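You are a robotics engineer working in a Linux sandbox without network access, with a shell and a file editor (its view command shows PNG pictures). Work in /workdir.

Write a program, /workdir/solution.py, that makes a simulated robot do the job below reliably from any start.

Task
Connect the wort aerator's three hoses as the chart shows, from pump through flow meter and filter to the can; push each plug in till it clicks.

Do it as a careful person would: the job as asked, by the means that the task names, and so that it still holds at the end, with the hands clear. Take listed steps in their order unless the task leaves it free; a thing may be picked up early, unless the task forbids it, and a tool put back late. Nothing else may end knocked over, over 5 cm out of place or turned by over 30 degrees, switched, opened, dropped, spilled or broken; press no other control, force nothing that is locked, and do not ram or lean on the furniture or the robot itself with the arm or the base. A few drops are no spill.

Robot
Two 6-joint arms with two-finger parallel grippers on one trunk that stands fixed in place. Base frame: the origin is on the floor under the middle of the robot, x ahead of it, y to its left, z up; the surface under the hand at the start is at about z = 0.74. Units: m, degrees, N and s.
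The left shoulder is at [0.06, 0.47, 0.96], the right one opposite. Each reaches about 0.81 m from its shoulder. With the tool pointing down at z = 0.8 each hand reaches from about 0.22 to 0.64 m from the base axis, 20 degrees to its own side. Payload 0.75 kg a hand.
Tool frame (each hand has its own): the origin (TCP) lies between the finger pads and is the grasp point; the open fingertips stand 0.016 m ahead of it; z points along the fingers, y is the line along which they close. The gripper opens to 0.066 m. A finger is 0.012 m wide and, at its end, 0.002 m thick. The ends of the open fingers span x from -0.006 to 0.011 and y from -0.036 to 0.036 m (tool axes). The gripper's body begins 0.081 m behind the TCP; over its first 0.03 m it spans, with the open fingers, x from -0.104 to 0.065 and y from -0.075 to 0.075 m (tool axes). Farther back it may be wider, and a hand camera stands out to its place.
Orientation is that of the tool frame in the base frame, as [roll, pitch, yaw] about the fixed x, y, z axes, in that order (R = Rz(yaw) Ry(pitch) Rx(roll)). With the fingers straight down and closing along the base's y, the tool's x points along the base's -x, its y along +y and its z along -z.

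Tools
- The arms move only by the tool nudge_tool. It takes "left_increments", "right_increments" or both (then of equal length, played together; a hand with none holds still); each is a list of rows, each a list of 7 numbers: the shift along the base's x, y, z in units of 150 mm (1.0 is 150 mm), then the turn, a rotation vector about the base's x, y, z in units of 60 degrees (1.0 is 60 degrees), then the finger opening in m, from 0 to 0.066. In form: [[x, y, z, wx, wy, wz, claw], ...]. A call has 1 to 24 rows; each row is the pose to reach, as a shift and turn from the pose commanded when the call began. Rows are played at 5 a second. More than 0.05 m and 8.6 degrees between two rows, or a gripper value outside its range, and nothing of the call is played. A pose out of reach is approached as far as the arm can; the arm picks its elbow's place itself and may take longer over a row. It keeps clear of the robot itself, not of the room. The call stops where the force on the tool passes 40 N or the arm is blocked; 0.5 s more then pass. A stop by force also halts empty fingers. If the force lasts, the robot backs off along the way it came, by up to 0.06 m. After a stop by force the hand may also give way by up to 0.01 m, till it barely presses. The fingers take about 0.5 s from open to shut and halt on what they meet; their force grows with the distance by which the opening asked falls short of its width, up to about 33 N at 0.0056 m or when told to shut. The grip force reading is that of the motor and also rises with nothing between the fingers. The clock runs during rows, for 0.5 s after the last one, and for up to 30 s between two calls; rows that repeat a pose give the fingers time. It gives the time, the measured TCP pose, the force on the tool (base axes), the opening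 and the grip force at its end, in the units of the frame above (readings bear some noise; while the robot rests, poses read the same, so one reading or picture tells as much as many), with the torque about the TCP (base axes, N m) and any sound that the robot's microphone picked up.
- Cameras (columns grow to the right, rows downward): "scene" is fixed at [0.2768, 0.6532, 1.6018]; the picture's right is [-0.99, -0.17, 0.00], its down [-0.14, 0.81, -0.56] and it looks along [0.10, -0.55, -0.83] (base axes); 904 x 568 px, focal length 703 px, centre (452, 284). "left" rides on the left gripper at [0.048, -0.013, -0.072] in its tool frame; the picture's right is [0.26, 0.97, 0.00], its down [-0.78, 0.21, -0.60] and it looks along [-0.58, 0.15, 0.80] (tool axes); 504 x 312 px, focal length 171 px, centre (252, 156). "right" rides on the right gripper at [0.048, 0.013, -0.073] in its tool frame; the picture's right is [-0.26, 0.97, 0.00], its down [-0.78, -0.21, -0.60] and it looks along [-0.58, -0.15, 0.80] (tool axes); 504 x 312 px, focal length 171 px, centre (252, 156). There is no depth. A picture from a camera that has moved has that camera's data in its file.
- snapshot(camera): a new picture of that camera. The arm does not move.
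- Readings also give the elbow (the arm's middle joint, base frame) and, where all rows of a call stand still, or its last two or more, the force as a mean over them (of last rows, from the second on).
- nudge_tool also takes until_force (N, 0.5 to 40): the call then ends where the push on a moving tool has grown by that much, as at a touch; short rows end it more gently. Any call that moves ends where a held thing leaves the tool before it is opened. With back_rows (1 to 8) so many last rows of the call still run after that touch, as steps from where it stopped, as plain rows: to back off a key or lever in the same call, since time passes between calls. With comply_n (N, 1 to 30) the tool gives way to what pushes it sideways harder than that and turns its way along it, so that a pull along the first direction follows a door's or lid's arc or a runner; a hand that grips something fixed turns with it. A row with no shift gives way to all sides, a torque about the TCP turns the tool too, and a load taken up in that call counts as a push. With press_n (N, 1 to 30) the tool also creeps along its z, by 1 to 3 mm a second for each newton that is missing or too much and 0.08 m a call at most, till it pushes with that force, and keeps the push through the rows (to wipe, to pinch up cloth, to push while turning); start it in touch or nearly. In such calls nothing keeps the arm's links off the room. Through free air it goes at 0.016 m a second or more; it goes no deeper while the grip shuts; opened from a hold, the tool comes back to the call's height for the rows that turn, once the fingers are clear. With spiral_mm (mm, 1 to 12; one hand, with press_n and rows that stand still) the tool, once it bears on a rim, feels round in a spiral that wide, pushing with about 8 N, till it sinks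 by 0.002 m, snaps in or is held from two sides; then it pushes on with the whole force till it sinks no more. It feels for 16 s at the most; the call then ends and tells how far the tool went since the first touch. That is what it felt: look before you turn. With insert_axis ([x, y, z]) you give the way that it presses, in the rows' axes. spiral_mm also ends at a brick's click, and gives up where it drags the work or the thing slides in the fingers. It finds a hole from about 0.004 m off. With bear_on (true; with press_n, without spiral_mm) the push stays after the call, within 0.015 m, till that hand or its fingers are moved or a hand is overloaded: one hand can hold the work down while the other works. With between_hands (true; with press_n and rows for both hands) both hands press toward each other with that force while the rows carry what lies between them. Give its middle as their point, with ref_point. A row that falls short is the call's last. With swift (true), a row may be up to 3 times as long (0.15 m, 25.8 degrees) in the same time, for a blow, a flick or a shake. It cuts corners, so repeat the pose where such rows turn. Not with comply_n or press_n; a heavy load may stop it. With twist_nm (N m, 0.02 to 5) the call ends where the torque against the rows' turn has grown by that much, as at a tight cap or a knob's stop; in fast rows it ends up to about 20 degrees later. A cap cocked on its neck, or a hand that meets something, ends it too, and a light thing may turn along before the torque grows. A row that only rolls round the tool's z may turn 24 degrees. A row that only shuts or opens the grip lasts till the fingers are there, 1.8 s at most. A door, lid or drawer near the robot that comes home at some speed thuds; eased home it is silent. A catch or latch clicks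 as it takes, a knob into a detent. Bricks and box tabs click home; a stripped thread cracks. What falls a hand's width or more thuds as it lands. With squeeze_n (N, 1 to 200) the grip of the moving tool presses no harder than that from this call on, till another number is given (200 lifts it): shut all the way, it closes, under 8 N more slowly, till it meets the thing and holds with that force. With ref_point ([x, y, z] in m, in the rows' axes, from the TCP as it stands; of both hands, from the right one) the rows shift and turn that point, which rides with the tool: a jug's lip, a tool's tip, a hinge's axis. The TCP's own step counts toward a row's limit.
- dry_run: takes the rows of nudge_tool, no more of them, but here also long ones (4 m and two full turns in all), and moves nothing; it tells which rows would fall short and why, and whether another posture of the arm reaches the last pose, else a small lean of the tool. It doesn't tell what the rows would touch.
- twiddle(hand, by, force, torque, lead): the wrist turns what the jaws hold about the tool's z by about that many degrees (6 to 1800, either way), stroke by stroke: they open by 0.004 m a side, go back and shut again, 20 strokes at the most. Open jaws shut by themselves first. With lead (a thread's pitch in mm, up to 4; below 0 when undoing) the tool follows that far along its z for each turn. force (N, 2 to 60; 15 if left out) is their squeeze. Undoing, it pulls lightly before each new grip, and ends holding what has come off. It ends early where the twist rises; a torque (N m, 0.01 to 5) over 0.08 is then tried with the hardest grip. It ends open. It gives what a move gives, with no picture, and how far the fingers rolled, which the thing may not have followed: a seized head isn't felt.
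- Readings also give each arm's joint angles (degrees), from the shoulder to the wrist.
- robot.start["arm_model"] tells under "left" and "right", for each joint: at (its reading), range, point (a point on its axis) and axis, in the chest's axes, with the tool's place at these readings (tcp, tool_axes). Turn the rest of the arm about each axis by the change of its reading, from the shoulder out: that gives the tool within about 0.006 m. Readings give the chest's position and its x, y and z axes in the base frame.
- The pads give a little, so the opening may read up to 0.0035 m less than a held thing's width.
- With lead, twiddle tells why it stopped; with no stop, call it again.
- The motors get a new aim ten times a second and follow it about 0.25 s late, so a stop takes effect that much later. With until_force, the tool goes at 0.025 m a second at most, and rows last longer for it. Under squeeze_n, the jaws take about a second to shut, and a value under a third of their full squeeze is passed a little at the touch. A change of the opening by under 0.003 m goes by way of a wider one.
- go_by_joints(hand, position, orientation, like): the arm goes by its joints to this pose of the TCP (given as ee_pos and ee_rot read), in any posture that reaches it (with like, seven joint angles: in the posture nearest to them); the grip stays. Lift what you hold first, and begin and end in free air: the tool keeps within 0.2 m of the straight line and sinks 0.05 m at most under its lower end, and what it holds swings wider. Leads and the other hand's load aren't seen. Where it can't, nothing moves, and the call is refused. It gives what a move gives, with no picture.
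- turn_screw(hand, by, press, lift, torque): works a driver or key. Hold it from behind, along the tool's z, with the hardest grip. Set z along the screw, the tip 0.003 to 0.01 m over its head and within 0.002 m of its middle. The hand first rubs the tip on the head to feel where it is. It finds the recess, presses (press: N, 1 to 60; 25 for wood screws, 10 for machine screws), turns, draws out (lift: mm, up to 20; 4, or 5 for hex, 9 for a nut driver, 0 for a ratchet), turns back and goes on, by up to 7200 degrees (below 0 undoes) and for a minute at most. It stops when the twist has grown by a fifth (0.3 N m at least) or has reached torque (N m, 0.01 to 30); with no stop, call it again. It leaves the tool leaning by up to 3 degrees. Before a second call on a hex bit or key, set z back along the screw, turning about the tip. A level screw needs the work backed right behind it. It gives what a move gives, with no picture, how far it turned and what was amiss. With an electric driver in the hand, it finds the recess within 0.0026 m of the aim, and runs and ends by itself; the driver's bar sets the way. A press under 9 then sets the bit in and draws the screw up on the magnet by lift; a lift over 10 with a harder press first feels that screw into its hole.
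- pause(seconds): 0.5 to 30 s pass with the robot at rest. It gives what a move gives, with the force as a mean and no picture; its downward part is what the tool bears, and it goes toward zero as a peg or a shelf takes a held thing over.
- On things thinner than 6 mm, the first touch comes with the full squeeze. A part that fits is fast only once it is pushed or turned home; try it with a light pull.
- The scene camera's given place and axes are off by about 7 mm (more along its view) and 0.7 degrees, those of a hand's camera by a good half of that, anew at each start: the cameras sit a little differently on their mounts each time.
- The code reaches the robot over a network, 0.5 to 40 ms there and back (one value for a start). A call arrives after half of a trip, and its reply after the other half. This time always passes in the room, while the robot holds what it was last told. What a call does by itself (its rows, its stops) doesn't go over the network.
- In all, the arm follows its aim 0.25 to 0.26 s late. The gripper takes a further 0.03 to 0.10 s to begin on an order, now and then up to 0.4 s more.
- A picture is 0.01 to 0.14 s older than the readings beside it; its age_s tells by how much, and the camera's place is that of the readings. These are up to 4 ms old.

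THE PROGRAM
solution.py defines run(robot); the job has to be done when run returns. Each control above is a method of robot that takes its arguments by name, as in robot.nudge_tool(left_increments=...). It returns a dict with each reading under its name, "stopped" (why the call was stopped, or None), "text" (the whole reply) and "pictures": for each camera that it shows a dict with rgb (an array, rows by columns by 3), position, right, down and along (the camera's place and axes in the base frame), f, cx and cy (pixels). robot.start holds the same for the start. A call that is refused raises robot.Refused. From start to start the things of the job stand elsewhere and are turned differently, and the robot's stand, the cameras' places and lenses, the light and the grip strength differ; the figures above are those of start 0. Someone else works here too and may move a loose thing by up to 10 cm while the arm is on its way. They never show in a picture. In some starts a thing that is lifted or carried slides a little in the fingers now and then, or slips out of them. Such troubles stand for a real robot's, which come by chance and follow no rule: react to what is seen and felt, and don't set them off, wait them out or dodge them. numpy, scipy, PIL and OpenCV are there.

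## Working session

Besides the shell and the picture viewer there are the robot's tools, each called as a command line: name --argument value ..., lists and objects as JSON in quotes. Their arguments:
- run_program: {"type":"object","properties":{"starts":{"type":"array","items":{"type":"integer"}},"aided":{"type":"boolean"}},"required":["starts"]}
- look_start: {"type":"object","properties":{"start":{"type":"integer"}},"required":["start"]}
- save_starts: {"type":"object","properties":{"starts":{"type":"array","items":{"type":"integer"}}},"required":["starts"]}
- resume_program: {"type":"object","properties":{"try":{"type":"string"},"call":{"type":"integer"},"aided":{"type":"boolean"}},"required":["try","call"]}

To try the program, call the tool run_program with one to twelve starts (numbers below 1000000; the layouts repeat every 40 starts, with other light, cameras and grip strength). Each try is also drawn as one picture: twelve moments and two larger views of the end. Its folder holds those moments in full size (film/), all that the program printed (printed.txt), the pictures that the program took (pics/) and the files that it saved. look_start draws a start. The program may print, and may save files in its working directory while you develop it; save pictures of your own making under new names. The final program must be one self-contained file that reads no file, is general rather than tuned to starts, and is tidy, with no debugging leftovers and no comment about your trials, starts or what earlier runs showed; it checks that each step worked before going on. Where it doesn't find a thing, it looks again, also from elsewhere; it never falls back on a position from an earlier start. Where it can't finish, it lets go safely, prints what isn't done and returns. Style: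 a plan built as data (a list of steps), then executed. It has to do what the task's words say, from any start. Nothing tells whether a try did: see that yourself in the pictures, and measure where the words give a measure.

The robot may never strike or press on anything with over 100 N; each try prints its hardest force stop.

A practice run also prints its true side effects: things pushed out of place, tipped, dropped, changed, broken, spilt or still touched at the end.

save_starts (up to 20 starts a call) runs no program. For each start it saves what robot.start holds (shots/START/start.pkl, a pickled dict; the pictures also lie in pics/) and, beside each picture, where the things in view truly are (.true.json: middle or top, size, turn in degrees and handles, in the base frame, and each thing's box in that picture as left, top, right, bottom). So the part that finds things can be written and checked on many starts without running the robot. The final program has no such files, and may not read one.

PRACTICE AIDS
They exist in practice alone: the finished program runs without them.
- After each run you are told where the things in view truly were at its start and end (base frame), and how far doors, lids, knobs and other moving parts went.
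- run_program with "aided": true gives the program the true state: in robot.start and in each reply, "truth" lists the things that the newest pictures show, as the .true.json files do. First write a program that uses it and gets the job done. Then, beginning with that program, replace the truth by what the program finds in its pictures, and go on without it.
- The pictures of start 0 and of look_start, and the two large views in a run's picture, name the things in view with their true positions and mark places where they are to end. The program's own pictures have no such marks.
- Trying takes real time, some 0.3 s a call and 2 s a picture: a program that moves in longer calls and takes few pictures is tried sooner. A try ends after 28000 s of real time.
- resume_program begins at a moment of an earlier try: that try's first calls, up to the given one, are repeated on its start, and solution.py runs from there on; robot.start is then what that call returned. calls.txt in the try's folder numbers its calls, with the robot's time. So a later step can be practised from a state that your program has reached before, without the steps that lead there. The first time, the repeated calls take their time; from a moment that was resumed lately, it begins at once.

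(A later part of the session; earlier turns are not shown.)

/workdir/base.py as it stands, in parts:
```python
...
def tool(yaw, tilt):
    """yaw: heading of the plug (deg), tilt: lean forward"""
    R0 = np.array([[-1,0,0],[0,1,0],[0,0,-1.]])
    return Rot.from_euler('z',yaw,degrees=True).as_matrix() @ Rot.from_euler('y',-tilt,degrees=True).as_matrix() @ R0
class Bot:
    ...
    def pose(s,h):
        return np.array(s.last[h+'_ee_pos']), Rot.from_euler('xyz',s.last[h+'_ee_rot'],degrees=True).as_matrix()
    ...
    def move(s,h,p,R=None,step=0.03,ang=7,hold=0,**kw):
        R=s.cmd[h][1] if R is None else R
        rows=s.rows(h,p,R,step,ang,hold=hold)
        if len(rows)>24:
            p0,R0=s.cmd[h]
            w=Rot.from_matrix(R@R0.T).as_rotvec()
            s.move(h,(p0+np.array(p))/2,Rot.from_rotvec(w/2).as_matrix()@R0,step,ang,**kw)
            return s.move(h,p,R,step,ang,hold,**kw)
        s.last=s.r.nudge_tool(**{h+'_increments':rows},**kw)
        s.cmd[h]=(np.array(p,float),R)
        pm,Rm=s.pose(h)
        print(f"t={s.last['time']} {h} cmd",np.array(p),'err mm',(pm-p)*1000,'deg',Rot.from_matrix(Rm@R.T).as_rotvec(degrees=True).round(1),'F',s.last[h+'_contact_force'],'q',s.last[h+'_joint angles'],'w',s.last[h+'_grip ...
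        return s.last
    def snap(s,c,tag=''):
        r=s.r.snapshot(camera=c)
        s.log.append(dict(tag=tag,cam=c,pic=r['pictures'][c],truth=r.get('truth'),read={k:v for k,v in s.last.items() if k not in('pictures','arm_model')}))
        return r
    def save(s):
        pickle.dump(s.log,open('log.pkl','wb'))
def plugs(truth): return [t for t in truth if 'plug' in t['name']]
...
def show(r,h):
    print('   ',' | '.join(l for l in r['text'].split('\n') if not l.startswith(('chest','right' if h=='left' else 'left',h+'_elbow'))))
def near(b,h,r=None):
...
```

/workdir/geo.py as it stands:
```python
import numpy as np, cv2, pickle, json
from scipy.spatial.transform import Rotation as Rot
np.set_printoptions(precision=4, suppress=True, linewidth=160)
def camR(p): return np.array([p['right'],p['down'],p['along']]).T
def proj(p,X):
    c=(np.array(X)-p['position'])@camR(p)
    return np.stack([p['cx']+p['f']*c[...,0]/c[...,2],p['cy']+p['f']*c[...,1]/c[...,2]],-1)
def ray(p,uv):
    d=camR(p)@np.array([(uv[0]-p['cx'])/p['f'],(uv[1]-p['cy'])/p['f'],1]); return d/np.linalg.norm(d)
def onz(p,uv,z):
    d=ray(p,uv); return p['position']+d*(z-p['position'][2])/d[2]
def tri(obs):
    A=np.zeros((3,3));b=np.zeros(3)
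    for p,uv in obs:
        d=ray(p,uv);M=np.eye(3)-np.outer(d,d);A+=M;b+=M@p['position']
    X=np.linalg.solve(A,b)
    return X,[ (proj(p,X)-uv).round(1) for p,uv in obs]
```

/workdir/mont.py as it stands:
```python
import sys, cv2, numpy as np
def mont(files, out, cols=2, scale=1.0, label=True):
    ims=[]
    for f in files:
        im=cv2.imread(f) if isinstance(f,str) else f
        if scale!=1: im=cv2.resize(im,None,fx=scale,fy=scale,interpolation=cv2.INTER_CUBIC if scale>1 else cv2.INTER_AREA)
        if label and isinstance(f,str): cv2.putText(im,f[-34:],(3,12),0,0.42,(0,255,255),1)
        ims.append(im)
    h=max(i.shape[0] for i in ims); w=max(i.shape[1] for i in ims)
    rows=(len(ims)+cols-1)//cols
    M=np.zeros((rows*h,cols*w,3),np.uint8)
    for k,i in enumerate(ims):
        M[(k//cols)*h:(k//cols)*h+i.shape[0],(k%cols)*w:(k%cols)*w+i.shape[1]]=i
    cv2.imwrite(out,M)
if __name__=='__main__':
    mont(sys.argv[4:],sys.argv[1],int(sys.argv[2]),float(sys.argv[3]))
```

View /workdir/view/a.png

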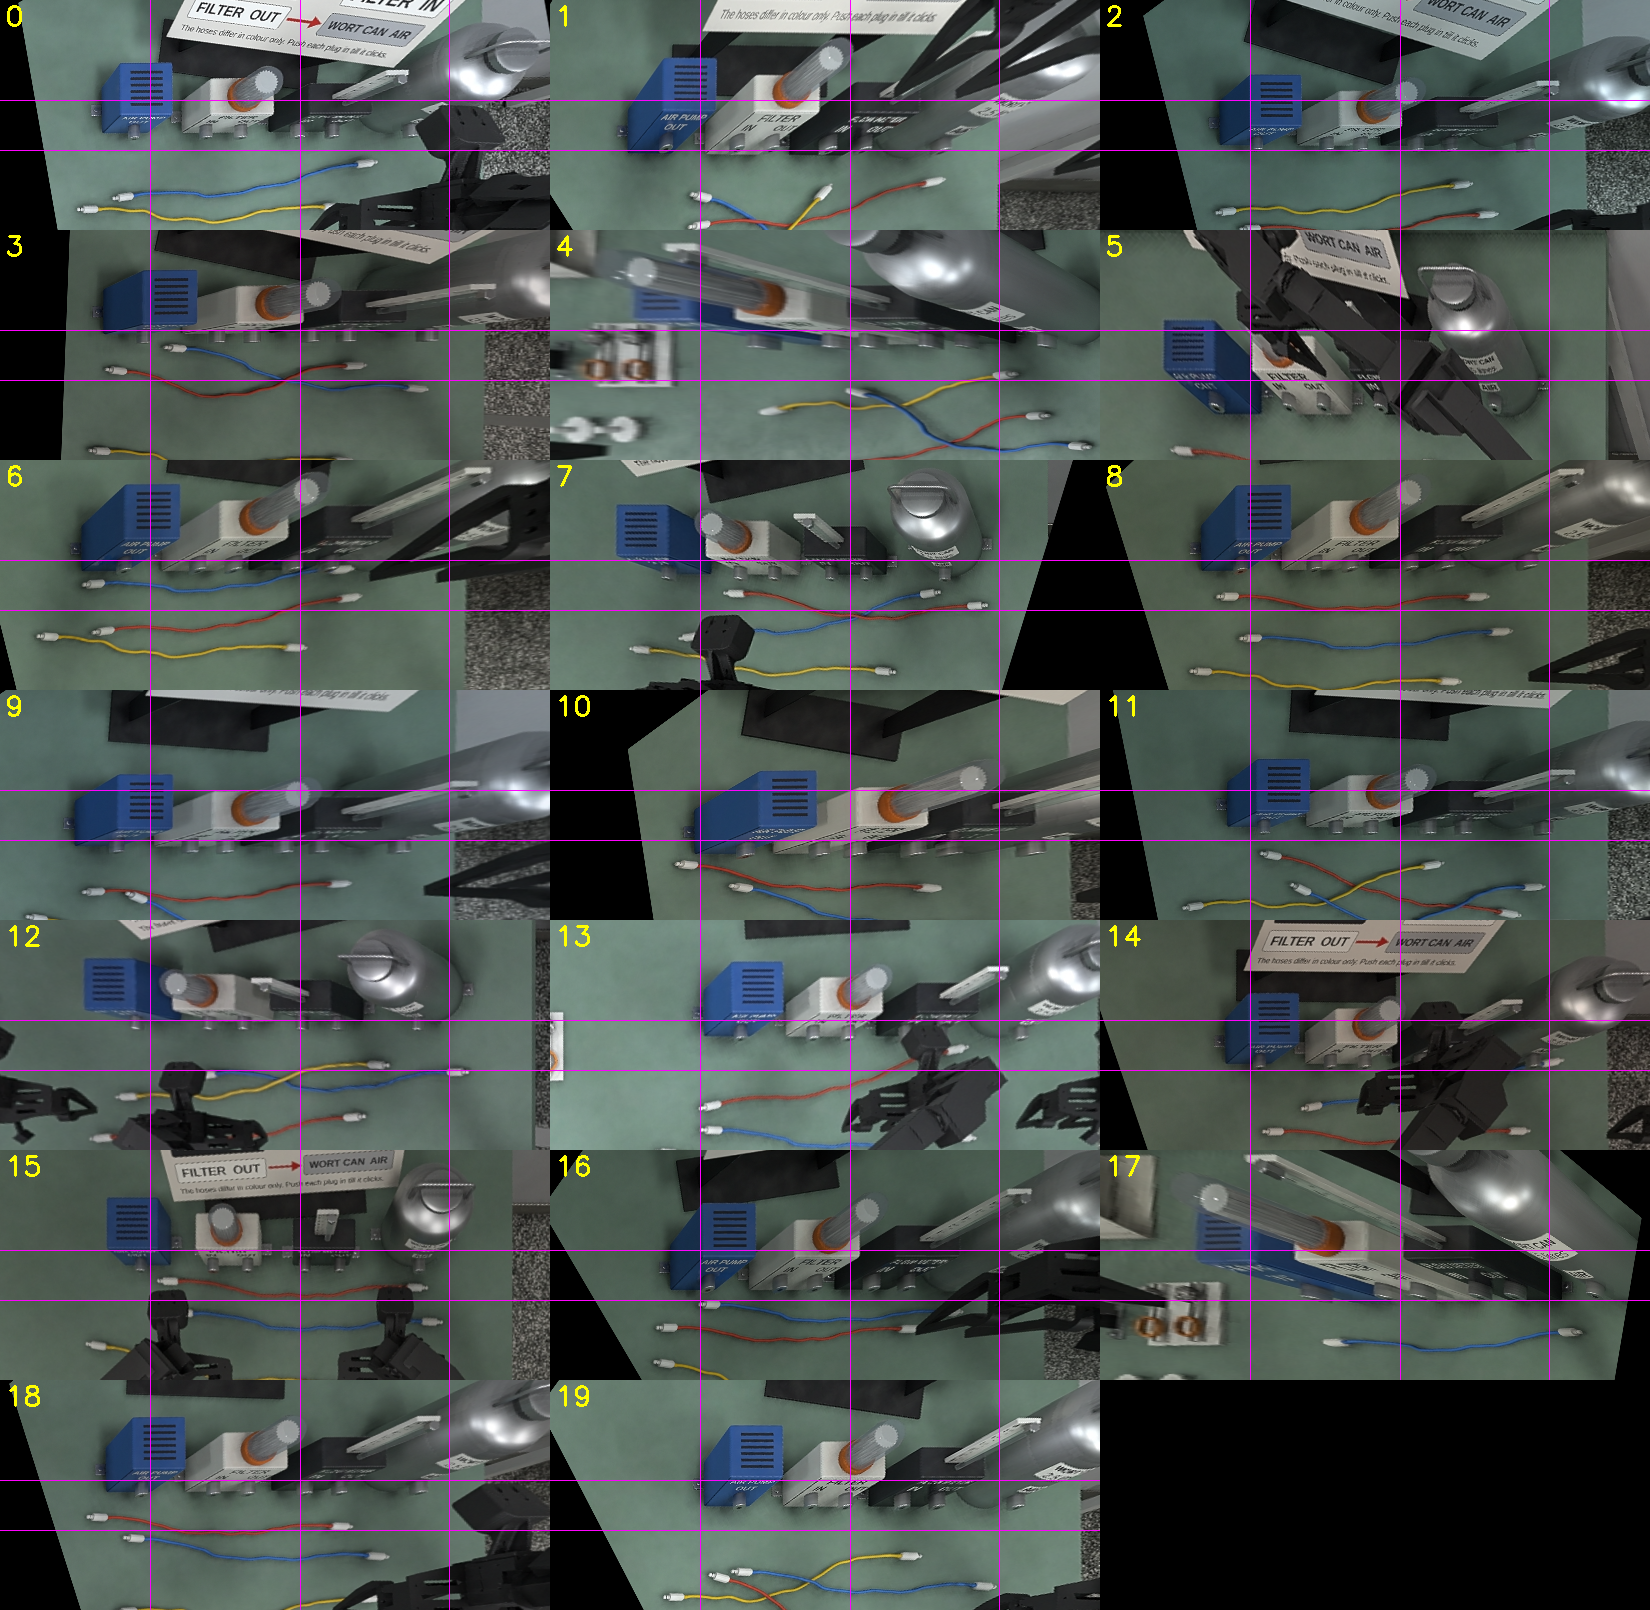

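```bash
cd /workdir; python3 - <<'EOF'
from geo import *
from mont import mont
def plane(p,O,U,V,us,vs,ticks=0.02):
    a,b=np.meshgrid(us,vs)
    X=np.array(O)+a[...,None]*np.array(U)+b[...,None]*np.array(V)
    uv=proj(p,X).astype(np.float32)
    im=cv2.remap(p['rgb'][...,::-1],uv[...,0],uv[...,1],cv2.INTER_CUBIC)
    im=(255*(im/255.)**0.6).astype(np.uint8)
    for t in np.arange(-1,1,ticks):
        if min(us)<t<max(us):
            i=int(np.argmin(abs(us-t))); im[::3,i]=(255,0,255); cv2.putText(im,'%d'%round(t*1000),(i,12),0,0.35,(0,255,255))
        if min(vs)<t<max(vs):
            i=int(np.argmin(abs(vs-t))); im[i,::3]=(255,0,255); cv2.putText(im,'%d'%round(t*1000),(0,i),0,0.35,(0,255,255))
    return im
ims=[]
for s,h in ((4,'right'),(17,'right')):
    d=pickle.load(open(f'shots/{s}/start.pkl','rb')); p=d['pictures']['scene']
    R=Rot.from_euler('xyz',d[h+'_ee_rot'],degrees=True).as_matrix()
    ims.append(plane(p,d[h+'_ee_pos'],R[:,0],R[:,2],np.arange(-0.15,0.12,0.0004),np.arange(-0.2,0.04,0.0004)))
L=pickle.load(open('runs/003_start0/log.pkl','rb'))
e=L[3]; print(e['cam']); h='left'; d=e['read'];R=Rot.from_euler('xyz',d[h+'_ee_rot'],degrees=True).as_matrix()
mont(ims,'view/a.png',2)
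EOF
```

```text
scene
```

View /workdir/view/a.png

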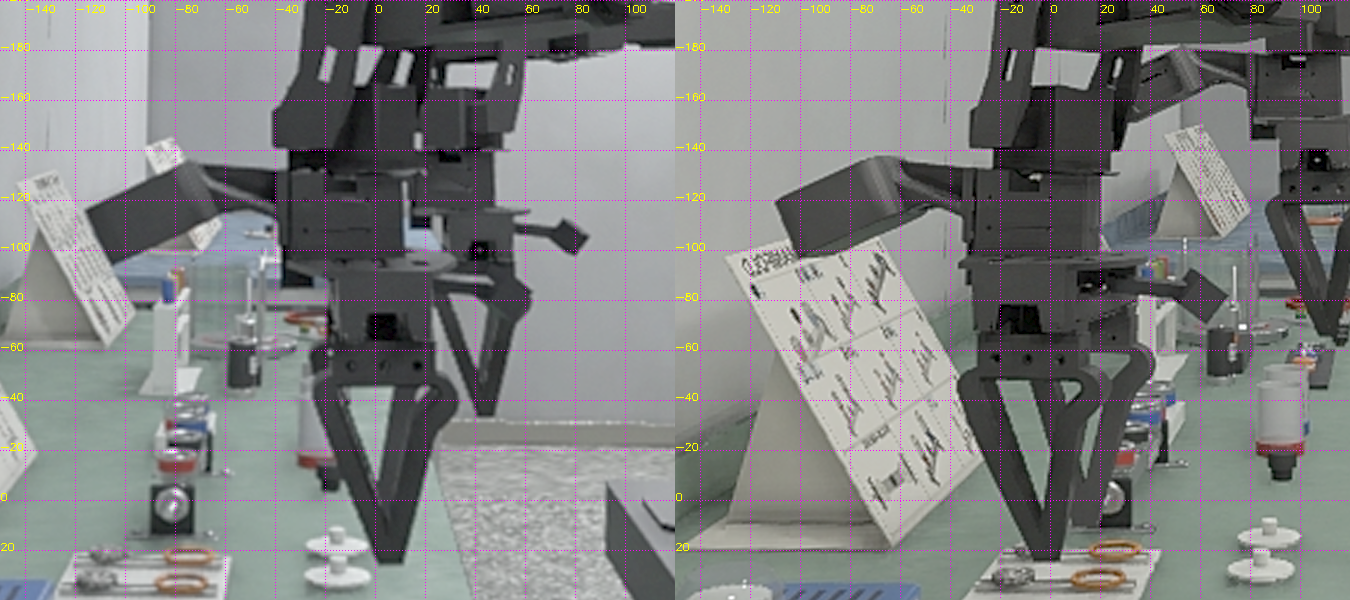

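```bash
cd /workdir; cat >> geo.py <<'EOF'
def plane(p,O,U,V,us,vs,ticks=0.02,gamma=0.6):
    a,b=np.meshgrid(us,vs)
    X=np.array(O)+a[...,None]*np.array(U)+b[...,None]*np.array(V)
    uv=proj(p,X).astype(np.float32)
    im=cv2.remap(np.ascontiguousarray(p['rgb'][...,::-1]),uv[...,0],uv[...,1],cv2.INTER_CUBIC)
    im=(255*(im/255.)**gamma).astype(np.uint8)
    for t in np.arange(-1,1,ticks):
        if min(us)<t<max(us):
            i=int(np.argmin(abs(us-t))); im[::3,i]=(255,0,255); cv2.putText(im,'%d'%round(t*1000),(i,12),0,0.35,(0,255,255))
        if min(vs)<t<max(vs):
            i=int(np.argmin(abs(vs-t))); im[i,::3]=(255,0,255); cv2.putText(im,'%d'%round(t*1000),(0,i),0,0.35,(0,255,255))
    return im
EOF
cat base.py > solution.py; cat >> solution.py <<'EOF'
def run(robot):
    b=Bot(robot)
    b.move('right',[0.2,-0.45,1.05],tool(0,0)); b.move('left',[0.2,0.45,1.05],tool(0,0)); b.snap('scene')
    for h,s in (('left',1),('right',-1)):
        b.grip[h]=0.066
        b.move(h,[0.36,s*0.3,0.95],tool(0,0)); b.snap(h)
        b.move(h,[0.36,s*0.15,0.95],tool(0,0)); b.snap(h)
        for y in (0.34,0.26,0.18,0.10,0.02):
            b.move(h,[0.40,s*y+0.02,0.84],tool(0,45)); b.snap(h)
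        b.move(h,[0.33,s*0.05,0.87],tool(0,55)); b.snap(h)
        b.move(h,[0.33,s*0.2,0.87],tool(0,55)); b.snap(h)
        b.move(h,[0.2,s*0.45,1.05],tool(0,0))
    b.save()
EOF
```

```text
(no output)
```

run_program --starts '[0]' --aided true

```text
start 0: the program ran to its end; ended at 39 s after 41 calls; force stops 0; side effects: none; picture: runs/006_start0/film.png
truly, at the start (base frame, m): yellow hose middle [0.369, 0.141, 0.744]; hose plug middle [0.38, 0.403, 0.748], turned 179.0 degrees; hose plug middle [0.381, -0.12, 0.748], turned 1.0 degrees; red hose middle [0.287, 0.09, 0.744]; hose plug middle [0.312, 0.35, 0.748], turned 176.0 degrees; hose plug middle [0.284, -0.172, 0.748], turned -2.0 degrees; blue hose middle [0.428, 0.067, 0.744]; hose plug middle [0.405, 0.328, 0.748], turned -173.0 degrees; hose plug middle [0.473, -0.19, 0.748], turned 8.0 degrees
truly, at the end (base frame, m): yellow hose middle [0.369, 0.141, 0.744]; hose plug middle [0.38, 0.403, 0.748], turned 179.0 degrees; hose plug middle [0.381, -0.12, 0.748], turned 1.0 degrees; red hose middle [0.287, 0.09, 0.744]; hose plug middle [0.312, 0.35, 0.748], turned 176.0 degrees; hose plug middle [0.284, -0.172, 0.748], turned -2.0 degrees; blue hose middle [0.428, 0.067, 0.744]; hose plug middle [0.405, 0.328, 0.748], turned -173.0 degrees; hose plug middle [0.473, -0.19, 0.748], turned 8.0 degrees
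[53.2, 18.9, 0.0, 125.3, -83.2, 34.3, 124.3] w 0.0662 None []
t=15.4 left cmd [0.4  0.12 0.84] err mm [-3.9  5.8 -1. ] deg [ 0.2 -0.  -0.7] F [-2.4, 6.3, 1.5] q [60.4, 27.1, 0.0, 109.9, -69.9, 40.5, 114.6] w 0.0662 None []
t=16.5 left cmd [0.4  0.04 0.84] err mm [-2.6  5.7 -2.2] deg [ 0.4 -0.  -0.7] F [-2.8, 8.0, 1.5] q [65.2, 37.3, 0.0, 90.5, -59.6, 47.8, 104.6] w 0.0662 None []
t=17.6 left cmd [0.33 0.05 0.87] err mm [ -0.4   1.7 -12.6] deg [ 0.9  0.2 -0.7] F [2.9, -8.4, -3.2] q [75.8, 33.1, 0.0, 100.4, -70.6, 57.1, 122.0] w 0.0662 None []
t=19.4 left cmd [0.33 0.2  0.87] err mm [-2.6  0.2 -2. ] deg [ 0.5 -0.2 -0.4] F [0.3, -5.8, -3.9] q [69.0, 14.0, 0.0, 134.1, -86.2, 50.2, 139.5] w 0.0662 None []
t=22.4 left cmd [0.2  0.45 1.05] err mm [-3.3  1.   1. ] deg [-0.6  0.2  0.1] F [-0.3, 0.0, -4.1] q [7.0, -42.7, 0.0, 127.0, 0.6, 96.0, 7.2] w 0.0662 None []
t=24.7 right cmd [ 0.36 -0.3   0.95] err mm [-4.9  0.4  0. ] deg [ 0.4  0.6 -0. ] F [-4.5, -2.4, -1.3] q [29.6, 0.6, 0.0, 110.8, 0.7, 68.9, 29.3] w 0.0661 None []
t=26.2 right cmd [ 0.36 -0.15  0.95] err mm [-2.5 -3.6  1.7] deg [0.3 0.2 0.2] F [-5.5, -4.7, -0.3] q [46.6, 16.9, 0.0, 88.2, 0.5, 74.9, 46.2] w 0.0661 None []
t=28.4 right cmd [ 0.4  -0.32  0.84] err mm [-2.3  0.4  7.9] deg [ 0.9 -0.1  0.6] F [1.2, 0.4, 2.6] q [36.7, 7.3, 0.0, 143.2, -110.9, 25.9, 140.8] w 0.0661 None []
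t=29.6 right cmd [ 0.4  -0.24  0.84] err mm [-4.6 -3.5  3.4] deg [0.5 0.  0.9] F [-2.9, -3.5, 1.8] q [49.0, 14.3, 0.0, 132.6, -91.3, 31.4, 130.0] w 0.0661 None []
t=30.7 right cmd [ 0.4  -0.16  0.84] err mm [-3.4 -2.1  1.3] deg [ 0.4 -0.1  0.9] F [-2.9, -5.4, 2.1] q [57.4, 22.8, 0.0, 117.6, -75.9, 37.3, 119.5] w 0.0661 None []
t=31.8 right cmd [ 0.4  -0.08  0.84] err mm [-2.9 -1.9  0.1] deg [-0.   0.   0.9] F [-2.2, -6.2, 2.0] q [63.1, 32.1, 0.0, 99.9, -64.0, 44.0, 109.1] w 0.0661 None []
t=33.0 right cmd [0.4  0.   0.84] err mm [ 0.1 -4.9 -2.3] deg [-0.1 -0.   0.9] F [-3.5, -8.1, 1.4] q [66.8, 43.4, 0.0, 78.5, -55.2, 51.9, 99.2] w 0.0661 None []
t=34.3 right cmd [ 0.33 -0.05  0.87] err mm [ -0.3  -2.9 -10.7] deg [-1.1  0.6  0.9] F [2.9, 8.6, -5.9] q [75.6, 32.6, 0.0, 100.6, -70.1, 56.8, 121.1] w 0.0661 None []
t=36.0 right cmd [ 0.33 -0.2   0.87] err mm [-2.3 -2.  -0.5] deg [-0.6  0.1  0.7] F [0.5, 5.9, -4.6] q [68.6, 13.3, 0.0, 134.4, -86.0, 49.6, 138.6] w 0.0661 None []
t=39.0 right cmd [ 0.2  -0.45  1.05] err mm [0.3 0.6 3. ] deg [0.8 0.  0. ] F [-2.4, -0.6, -3.2] q [7.2, -42.1, 0.0, 126.3, 0.8, 95.7, 7.2] w 0.0661 None []
```

```bash
cd /workdir; python3 - <<'EOF'
from geo import *
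from mont import mont
L=pickle.load(open('runs/006_start0/log.pkl','rb'))
p=L[0]['pic']
a=plane(p,[0.5355,0,0],[0,1,0],[0,0,1],np.arange(0.42,-0.35,-0.0005),np.arange(1.0,0.73,-0.0005))
d=pickle.load(open('shots/17/start.pkl','rb'))
b=plane(d['pictures']['scene'],[0,-0.36,0],[1,0,0],[0,0,1],np.arange(0.4,0.75,0.0005),np.arange(1.02,0.73,-0.0005))
d=pickle.load(open('shots/4/start.pkl','rb'))
c=plane(d['pictures']['scene'],[0,-0.39,0],[1,0,0],[0,0,1],np.arange(0.45,0.8,0.0005),np.arange(1.02,0.73,-0.0005))
mont([L[i]['pic']['rgb'][...,::-1].copy() for i in (1,2,3,5,7,9,10,11,13,15,17,18)],'view/b.png',3,1.2)
d=pickle.load(open('shots/15/start.pkl','rb'))
e=plane(d['pictures']['scene'],[0,0,0.845],[0,1,0],[1,0,0],np.arange(0.42,-0.35,-0.0005),np.arange(0.76,0.52,-0.0005))
mont([e,np.hstack([b,c])],'view/a.png',1)
EOF
```

```text
(no output)
```

View /workdir/view/a.png

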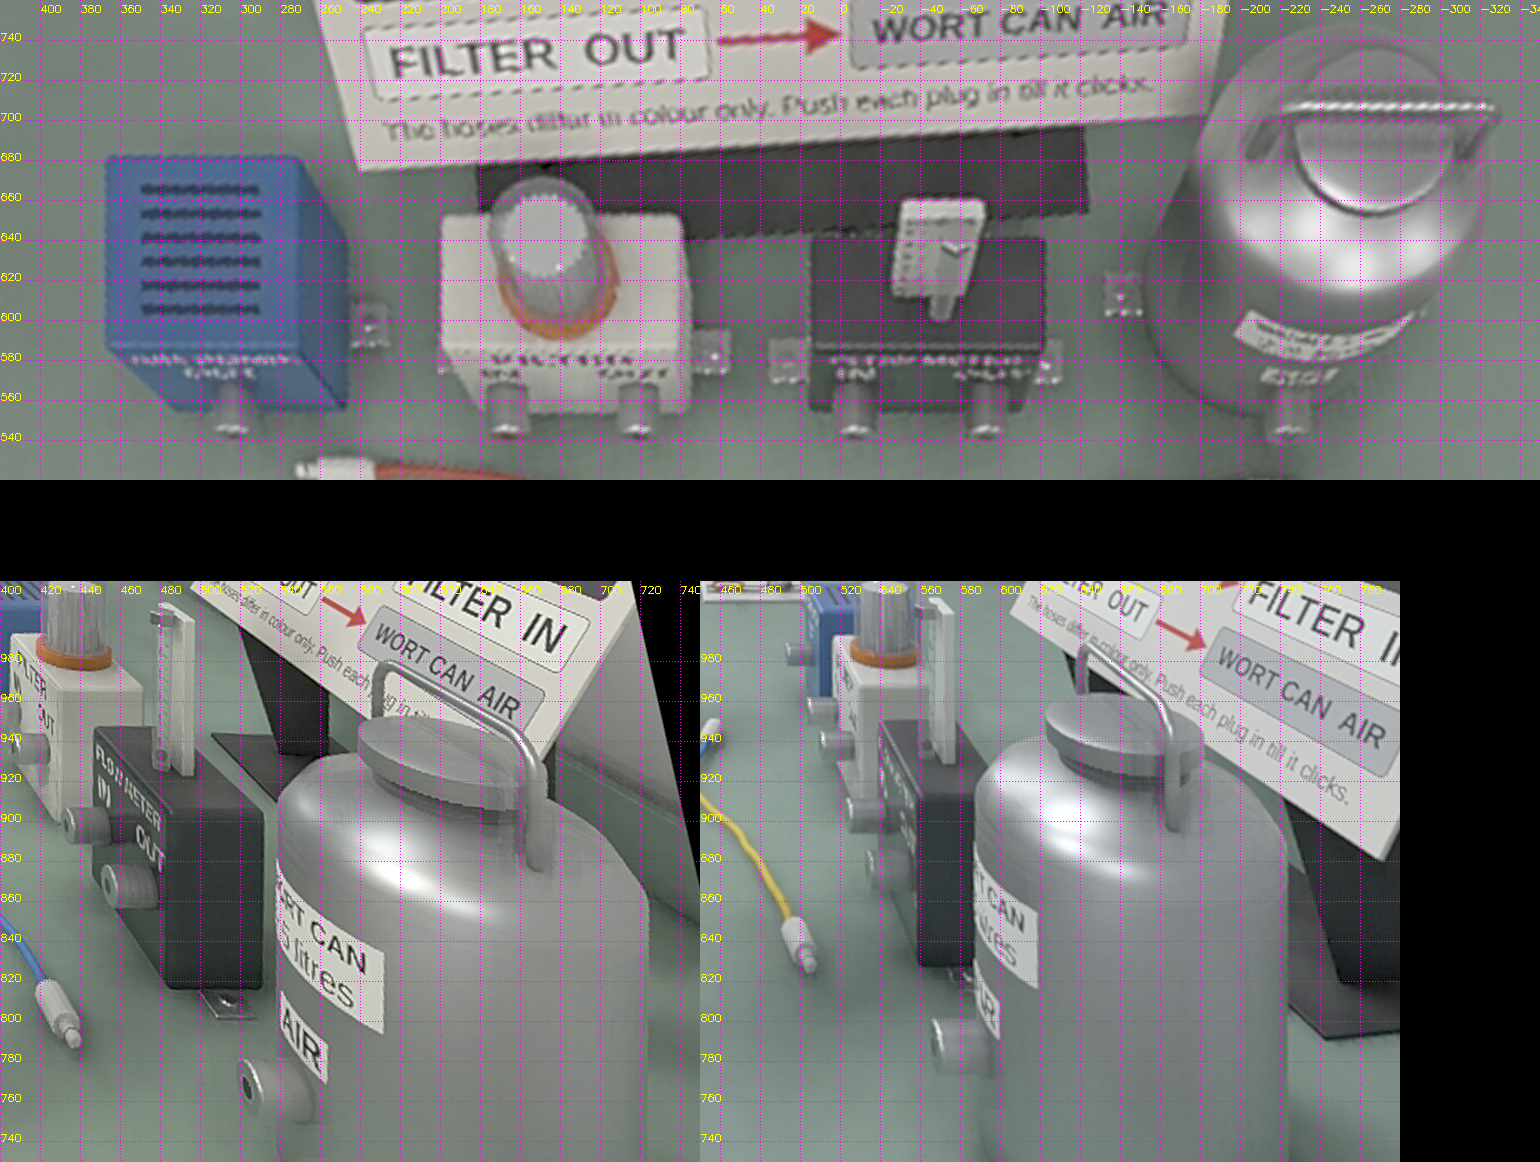

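View /workdir/view/b.png

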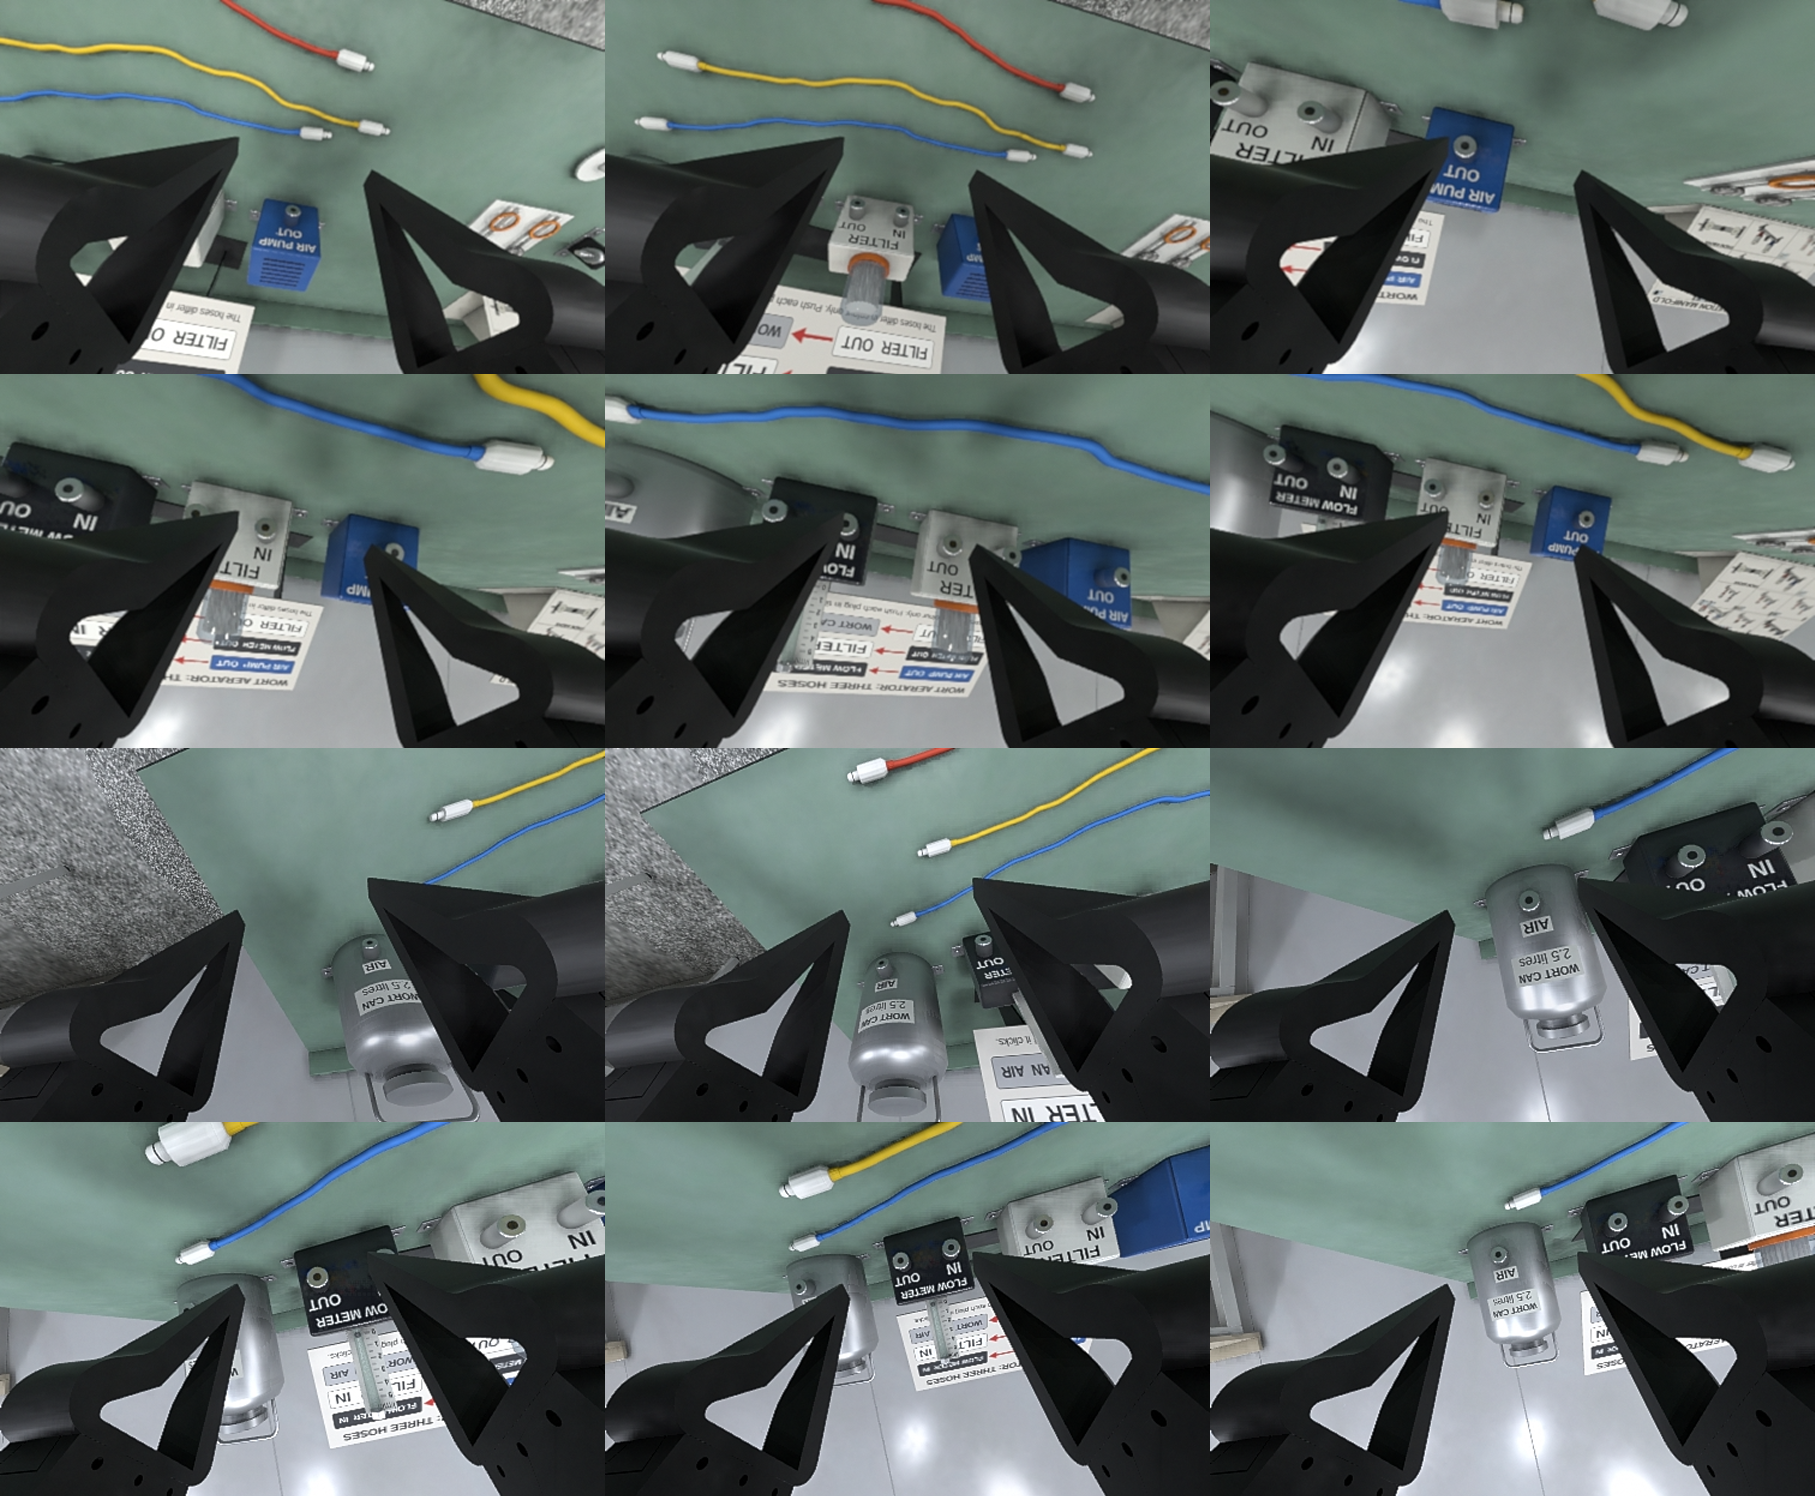

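```bash
cd /workdir; cat base.py > solution.py; cat >> solution.py <<'EOF'
import io,contextlib
def tp(b,h):
    t=b.last.get('truth'); p=b.pose(h)[0]
    return np.array(min(plugs(t),key=lambda x:np.linalg.norm(np.array(x['centre'])-p))['centre'])
def run(robot):
    b=Bot(robot)
    h='left'
    b.cmd[h]=(np.array([0.475,0.33,0.80]),tool(0,30))
    robot.snapshot(camera='scene')
    b.move(h,[0.49,0.32,0.80]); near(b,h)
    b.last=robot.nudge_tool(left_increments=[[0]*7]*10,press_n=15,insert_axis=[1,0,0],spiral_mm=5); show(b.last,h); near(b,h)
    b.cmd[h]=b.pose(h)
    for i in range(9):
        b.move(h,b.cmd[h][0]-[0.004,0,0],hold=2); near(b,h); print('     heard',b.last.get('heard'))
    b.save()
EOF
```

```text
(no output)
```

resume_program --try "003_start0" --call 22 --aided true

```text
start 0: the program ran to its end; ended at 32 s after 12 calls; force stops 0; side effects: aer hose blue a is still touched; picture: runs/007_start0/film.png
truly, at the start (base frame, m): yellow hose middle [0.369, 0.141, 0.744]; hose plug middle [0.38, 0.403, 0.748], turned 179.0 degrees; hose plug middle [0.381, -0.12, 0.748], turned 1.0 degrees; red hose middle [0.287, 0.09, 0.744]; hose plug middle [0.312, 0.35, 0.748], turned 176.0 degrees; hose plug middle [0.284, -0.172, 0.748], turned -2.0 degrees; blue hose middle [0.428, 0.067, 0.744]; hose plug middle [0.405, 0.328, 0.748], turned -173.0 degrees; hose plug middle [0.473, -0.19, 0.748], turned 8.0 degrees
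truly, at the end (base frame, m): yellow hose middle [0.363, 0.14, 0.744]; hose plug middle [0.38, 0.4, 0.748], turned -4.0 degrees; hose plug middle [0.381, -0.12, 0.748], turned 1.0 degrees; red hose middle [0.287, 0.09, 0.744]; hose plug middle [0.312, 0.35, 0.748], turned 176.0 degrees; hose plug middle [0.284, -0.172, 0.748], turned -2.0 degrees; blue hose middle [0.389, 0.142, 0.752]; hose plug middle [0.471, 0.323, 0.785], turned -89.0 degrees; hose plug middle [0.448, -0.104, 0.748], turned -163.0 degrees; hose chart middle [0.705, 0.074, 0.898], turned -98.0 degrees; sintered disc middle [0.555, 0.698, 0.757], turned -90.0 degrees; drying board middle [0.52, 0.74, 0.746], turned -90.0 degrees
 -0.3  0.1] F [8.4, -2.3, -0.9] q [23.3, 25.8, 0.0, 114.2, -40.2, 17.3, 59.8] w 0.0144 None []
    plug [0.506 0.321 0.79 ] yaw -75.0 tilt 91 from hose: head -2.3 pitch 2.3 rel tcp [ 4.2 -0.2 -8.6]
     heard None
t=24.6 left cmd [0.4939 0.3212 0.7986] err mm [6.8 0.1 0.2] deg [-0.1 -0.6 -0.2] F [16.1, -6.4, -5.4] q [23.3, 25.6, 0.0, 114.8, -41.5, 16.5, 60.8] w 0.0144 None []
    plug [0.505 0.321 0.79 ] yaw -71.0 tilt 91 from hose: head -2.3 pitch 2.3 rel tcp [ 4.3 -0.3 -8.8]
     heard None
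t=25.7 left cmd [0.4899 0.3212 0.7986] err mm [4.  0.4 0.3] deg [-0.  -0.3 -0.3] F [10.2, -2.7, -4.3] q [23.6, 24.9, 0.0, 116.1, -42.1, 16.5, 61.7] w 0.0144 None []
    plug [0.498 0.321 0.79 ] yaw -76.0 tilt 91 from hose: head -2.3 pitch 2.3 rel tcp [ 4.1 -0.6 -8.9]
     heard None
t=26.8 left cmd [0.4859 0.3212 0.7986] err mm [ 1.2  1.3 -2.1] deg [ 0.3  0.1 -0.2] F [5.8, -1.9, -4.4] q [24.0, 24.5, 0.0, 117.3, -43.5, 16.5, 63.5] w 0.0144 None []
    plug [0.491 0.322 0.787] yaw -83.0 tilt 91 from hose: head -2.3 pitch 0.0 rel tcp [ 3.9 -0.5 -9.5]
     heard pop
t=27.9 left cmd [0.4819 0.3212 0.7986] err mm [ 2.   1.3 -4. ] deg [ 0.4  0.4 -0.2] F [7.5, -3.6, -5.4] q [24.2, 24.5, 0.0, 117.8, -44.1, 16.5, 64.3] w 0.0144 None []
    plug [0.488 0.322 0.785] yaw -88.0 tilt 90 from hose: head -2.2 pitch 0.0 rel tcp [ 4.1 -0.5 -9.6]
     heard None
t=29.0 left cmd [0.4779 0.3212 0.7986] err mm [ 1.5  1.2 -4.3] deg [ 0.5  0.4 -0.1] F [7.5, -2.4, -5.7] q [24.6, 24.1, 0.0, 118.7, -45.6, 16.4, 66.2] w 0.0144 None []
    plug [0.483 0.322 0.785] yaw -89.0 tilt 90 from hose: head -2.3 pitch 0.0 rel tcp [ 3.6 -0.4 -9.3]
     heard None
t=30.1 left cmd [0.4739 0.3212 0.7986] err mm [ 2.2  1.2 -4.8] deg [ 0.5  0.4 -0.1] F [6.8, -2.8, -4.3] q [24.8, 23.8, 0.0, 119.4, -46.8, 16.2, 67.6] w 0.0144 None []
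    plug [0.48  0.322 0.784] yaw -89.0 tilt 90 from hose: head -2.3 pitch 0.0 rel tcp [ 3.9 -0.4 -9.8]
     heard None
t=31.3 left cmd [0.4699 0.3212 0.7986] err mm [ 2.1  1.6 -3.9] deg [ 0.5  0.4 -0.1] F [7.4, -3.9, -4.2] q [25.0, 23.2, 0.0, 120.3, -47.9, 16.1, 68.9] w 0.0144 None []
    plug [0.476 0.322 0.785] yaw -88.0 tilt 90 from hose: head -2.3 pitch 0.0 rel tcp [ 4.  -0.8 -9.7]
     heard None
t=32.4 left cmd [0.4659 0.3212 0.7986] err mm [ 1.4  2.4 -3.6] deg [ 0.5  0.3 -0.1] F [7.7, -2.8, -5.3] q [25.3, 22.7, 0.0, 121.3, -49.3, 15.9, 70.6] w 0.0144 None []
    plug [0.471 0.323 0.785] yaw -89.0 tilt 90 from hose: head -2.3 pitch 0.0 rel tcp [  3.7  -0.6 -10. ]
     heard None
```

```bash
cd /workdir; head -12 runs/007_start0/printed.txt | cut -c1-900
```

```text
t=17.2 left cmd [0.49 0.32 0.8 ] err mm [-5.9  4.1 -0.3] deg [-0.5  0.2 -0.1] F [-4.7, 2.1, 3.0] q [23.9, 23.4, 0.0, 119.4, -50.3, 14.5, 70.5] w 0.0145 None []
    plug [0.488 0.323 0.79 ] yaw -98.0 tilt 90 from hose: head -2.3 pitch 0.0 rel tcp [ 3.9 -1.1 -9.7]
    time: 22.3 | left_ee_pos: [0.5019, 0.3212, 0.7986] | left_ee_rot: [180.0, 28.4, -179.9] | left_contact_force: [-2.7, 0.6, 4.2] | left_mean force: [-13.37, 4.06, 5.45] | left_wrist_torque: [-0.13, -0.1, 0.04] | left_grip_width: 0.0145 | left_grip_force: 32.8 | left_joint angles: [23.3, 25.9, 0.0, 114.0, -38.9, 17.5, 58.3] | left joints allow a turn about the tool's z of: [230.0, -120.0] | the left tool went since the first touch: [0.0062, -0.0004, -0.0004] | heard: snap | stopped in row 10 (left hand): it sank and bears again, or is held from two sides; the commanded pose is now the measured one
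    plug [0.506 0.321 0.79 ] yaw -80.0 tilt 91 from hose: head -2.3 pitch 2.3 rel tcp [ 4.1 -0.2 -8.6]
t=23.4 left cmd [0.4979 0.3212 0.7986] err mm [3.9 0.  0. ] deg [ 0.  -0.3  0.1] F [8.4, -2.3, -0.9] q [23.3, 25.8, 0.0, 114.2, -40.2, 17.3, 59.8] w 0.0144 None []
    plug [0.506 0.321 0.79 ] yaw -75.0 tilt 91 from hose: head -2.3 pitch 2.3 rel tcp [ 4.2 -0.2 -8.6]
     heard None
t=24.6 left cmd [0.4939 0.3212 0.7986] err mm [6.8 0.1 0.2] deg [-0.1 -0.6 -0.2] F [16.1, -6.4, -5.4] q [23.3, 25.6, 0.0, 114.8, -41.5, 16.5, 60.8] w 0.0144 None []
    plug [0.505 0.321 0.79 ] yaw -71.0 tilt 91 from hose: head -2.3 pitch 2.3 rel tcp [ 4.3 -0.3 -8.8]
     heard None
t=25.7 left cmd [0.4899 0.3212 0.7986] err mm [4.  0.4 0.3] deg [-0.  -0.3 -0.3] F [10.2, -2.7, -4.3] q [23.6, 24.9, 0.0, 116.1, -42.1, 16.5, 61.7] w 0.0144 None []
    plug [0.498 0.321 0.79 ] yaw -76.0 tilt 91 from hose: head -2.3 pitch 2.3 rel tcp [ 4.1 -0.6 -8.9]
```

```bash
cd /workdir; cat >> base.py <<'EOF'
import io,contextlib
def tp(b,h):
    t=b.last.get('truth'); p=b.pose(h)[0]
    return np.array(min(plugs(t),key=lambda x:np.linalg.norm(np.array(x['centre'])-p))['centre'])
def trial(b,h,dy,dz,yaw=0,pitch=0,sp=5,press=15):
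    with contextlib.redirect_stdout(io.StringIO()):
        R=tool(yaw,30+pitch)
        u=Rot.from_euler('zy',[0,-pitch],degrees=True).apply([1,0,0]); u=Rot.from_euler('z',yaw,degrees=True).apply(u)
        tip=np.array([0.5155,0.321+dy/1000,0.79+dz/1000])
        b.move(h,[0.465,0.321,0.80],R)
        for back in (0.02,0.014,0.009,0.006,0.004):
            b.move(h,b.cmd[h][0]+(tip-[back,0,0]-0.0215*u-tp(b,h)),R)
        got=(tp(b,h)+0.0215*u-[0.5155,0.321,0.79])*1000
        t0=b.last['time']
        kw=dict(spiral_mm=sp) if sp else {}
        b.last=b.r.nudge_tool(left_increments=[[0]*7]*10,press_n=press,insert_axis=[1,0,0],**kw)
        r=b.last; end=(tp(b,h)-[0.506,0.321,0.79])*1000; rel=(tp(b,h)-b.pose(h)[0])*1000
        b.cmd[h]=b.pose(h)
        b.move(h,b.cmd[h][0]-[0.03,0,0],step=0.01)
    print(f'dy {dy} dz {dz} yaw {yaw} pitch {pitch} sp {sp} got',got.round(1),'->',r.get('heard'),'%.1fs'%(r['time']-t0),'end',end.round(),'rel',rel.round(),r.get('the left tool went since the first touch'),(r['stopped'] or '')[:70])
EOF
cat base.py > solution.py; cat >> solution.py <<'EOF'
def run(robot):
    b=Bot(robot)
    h='left'
    b.cmd[h]=(np.array([0.475,0.33,0.80]),tool(0,30))
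    robot.snapshot(camera='scene')
    for a in [(0,0),(2,0),(-2,0),(0,2),(0,-2),(3.5,0),(-3.5,0),(0,3.5),(0,-3.5),(0,0,6),(0,0,-6),(0,0,0,6),(0,0,0,-6),(0,0,12),(0,0,-12),(0,0,0,12),(0,0,0,-12),(5,0),(-5,0),(0,5),(0,-5),(0,0)]:
        trial(b,h,*a)
EOF
```

```text
(no output)
```

resume_program --try "003_start0" --call 22 --aided true

```text
start 0: the program ran to its end; ended at 417 s after 177 calls; force stops 0; side effects: aer hose blue a is still touched; aer hose blue is still touched; picture: runs/008_start0/film.png
truly, at the start (base frame, m): yellow hose middle [0.369, 0.141, 0.744]; hose plug middle [0.38, 0.403, 0.748], turned 179.0 degrees; hose plug middle [0.381, -0.12, 0.748], turned 1.0 degrees; red hose middle [0.287, 0.09, 0.744]; hose plug middle [0.312, 0.35, 0.748], turned 176.0 degrees; hose plug middle [0.284, -0.172, 0.748], turned -2.0 degrees; blue hose middle [0.428, 0.067, 0.744]; hose plug middle [0.405, 0.328, 0.748], turned -173.0 degrees; hose plug middle [0.473, -0.19, 0.748], turned 8.0 degrees
truly, at the end (base frame, m): yellow hose middle [0.354, 0.137, 0.744]; hose plug middle [0.378, 0.393, 0.748], turned -12.0 degrees; hose plug middle [0.381, -0.12, 0.748], turned 0.0 degrees; red hose middle [0.287, 0.09, 0.744]; hose plug middle [0.312, 0.35, 0.748], turned 176.0 degrees; hose plug middle [0.284, -0.172, 0.748], turned -2.0 degrees; blue hose middle [0.409, 0.161, 0.785]; hose plug middle [0.498, 0.335, 0.804], turned -168.0 degrees; hose plug middle [0.438, -0.083, 0.748], turned -167.0 degrees; hose chart middle [0.705, 0.074, 0.898], turned -98.0 degrees; sintered disc middle [0.555, 0.698, 0.757], turned -90.0 degrees; drying board middle [0.52, 0.74, 0.746], turned -90.0 degrees
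 0 pitch 0 sp 5 got [-3. -3.  0.] -> None 17.9s end [-4.  0.  2.] rel [  1.   0. -10.] [0.0105, 0.0038, 0.0055] stopped in row 10 (left hand): it sank and bears again, or is held fro
dy 0 dz 3.5 yaw 0 pitch 0 sp 5 got [-5.  0.  3.] -> snap 4.2s end [ 0. -1.  1.] rel [  1.  -1. -10.] [0.0058, -0.0003, -0.0003] stopped in row 10 (left hand): it sank and bears again, or is held fro
dy 0 dz -3.5 yaw 0 pitch 0 sp 5 got [-4.  0. -4.] -> None 17.3s end [-12.   2.  -4.] rel [ 1.  0. -9.] [0.0013, 0.0024, 0.002] 
dy 0 dz 0 yaw 6 pitch 0 sp 5 got [-3.1 -0.8  0. ] -> snap 5.9s end [ 0. -2.  0.] rel [ 0. -0. -9.] [0.0068, 0.0004, 0.0003] stopped in row 10 (left hand): it sank and bears again, or is held fro
dy 0 dz 0 yaw -6 pitch 0 sp 5 got [-3.1 -1.2  0. ] -> snap 11.4s end [0. 1. 0.] rel [ 1.  0. -9.] [0.0072, -0.0012, -0.0004] stopped in row 10 (left hand): it sank and bears again, or is held fro
dy 0 dz 0 yaw 0 pitch 6 sp 5 got [-5.1  0.  -0.8] -> snap 8.2s end [ 0. -1. -1.] rel [ 0. -1. -9.] [0.0087, -0.0002, 0.0019] stopped in row 10 (left hand): it sank and bears again, or is held fro
dy 0 dz 0 yaw 0 pitch -6 sp 5 got [-5.1  0.  -0.2] -> snap 8.2s end [ 0. -1.  0.] rel [-1. -0. -9.] [0.0072, -0.0005, -0.0017] stopped in row 10 (left hand): it sank and bears again, or is held fro
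dy 0 dz 0 yaw 12 pitch 0 sp 5 got [-4.5  0.5  0. ] -> None 17.7s end [-5. -4.  0.] rel [ -3.   0. -10.] [0.0055, 0.0004, 0.0025] 
dy 0 dz 0 yaw -12 pitch 0 sp 5 got [-3.5  1.5 -1. ] -> None 17.9s end [-6.  3.  0.] rel [-4.  1. -7.] [0.0065, -0.0021, 0.0003] 
dy 0 dz 0 yaw 0 pitch 12 sp 5 got [-4.5  1.   0.5] -> None 18.2s end [-11.  -4.   2.] rel [-8.  2. -7.] [0.0076, -0.0032, 0.0052] stopped in row 10 (left hand): it sank and bears again, or is held fro
dy 0 dz 0 yaw 0 pitch -12 sp 5 got [-4.5 -1.  -0.5] -> None 17.5s end [-7.  5.  4.] rel [-10.   1.  -4.] [0.0027, 0.0053, 0.0015] 
dy 5 dz 0 yaw 0 pitch 0 sp 5 got [-4.  4.  0.] -> None 18.1s end [-7.  1. -4.] rel [-9.  0. -7.] [0.0016, -0.0031, 0.0] 
dy -5 dz 0 yaw 0 pitch 0 sp 5 got [-3. -5.  1.] -> None 17.7s end [-7. -5.  0.] rel [-8. -1. -7.] [0.0004, 0.0014, 0.0016] 
dy 0 dz 5 yaw 0 pitch 0 sp 5 got [-5.  1.  5.] -> None 17.7s end [-7.  0.  5.] rel [-7.  1. -5.] [0.001, 0.001, 0.0021] 
dy 0 dz -5 yaw 0 pitch 0 sp 5 got [-5.  0. -5.] -> None 17.7s end [-5. -1. -6.] rel [-8. -1. -7.] [0.0003, -0.0007, 0.0002] 
dy 0 dz 0 yaw 0 pitch 0 sp 5 got [-4.  1.  0.] -> None 17.5s end [-6.  0. -6.] rel [-7.  1. -5.] [0.0024, 0.0004, -0.005]
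```

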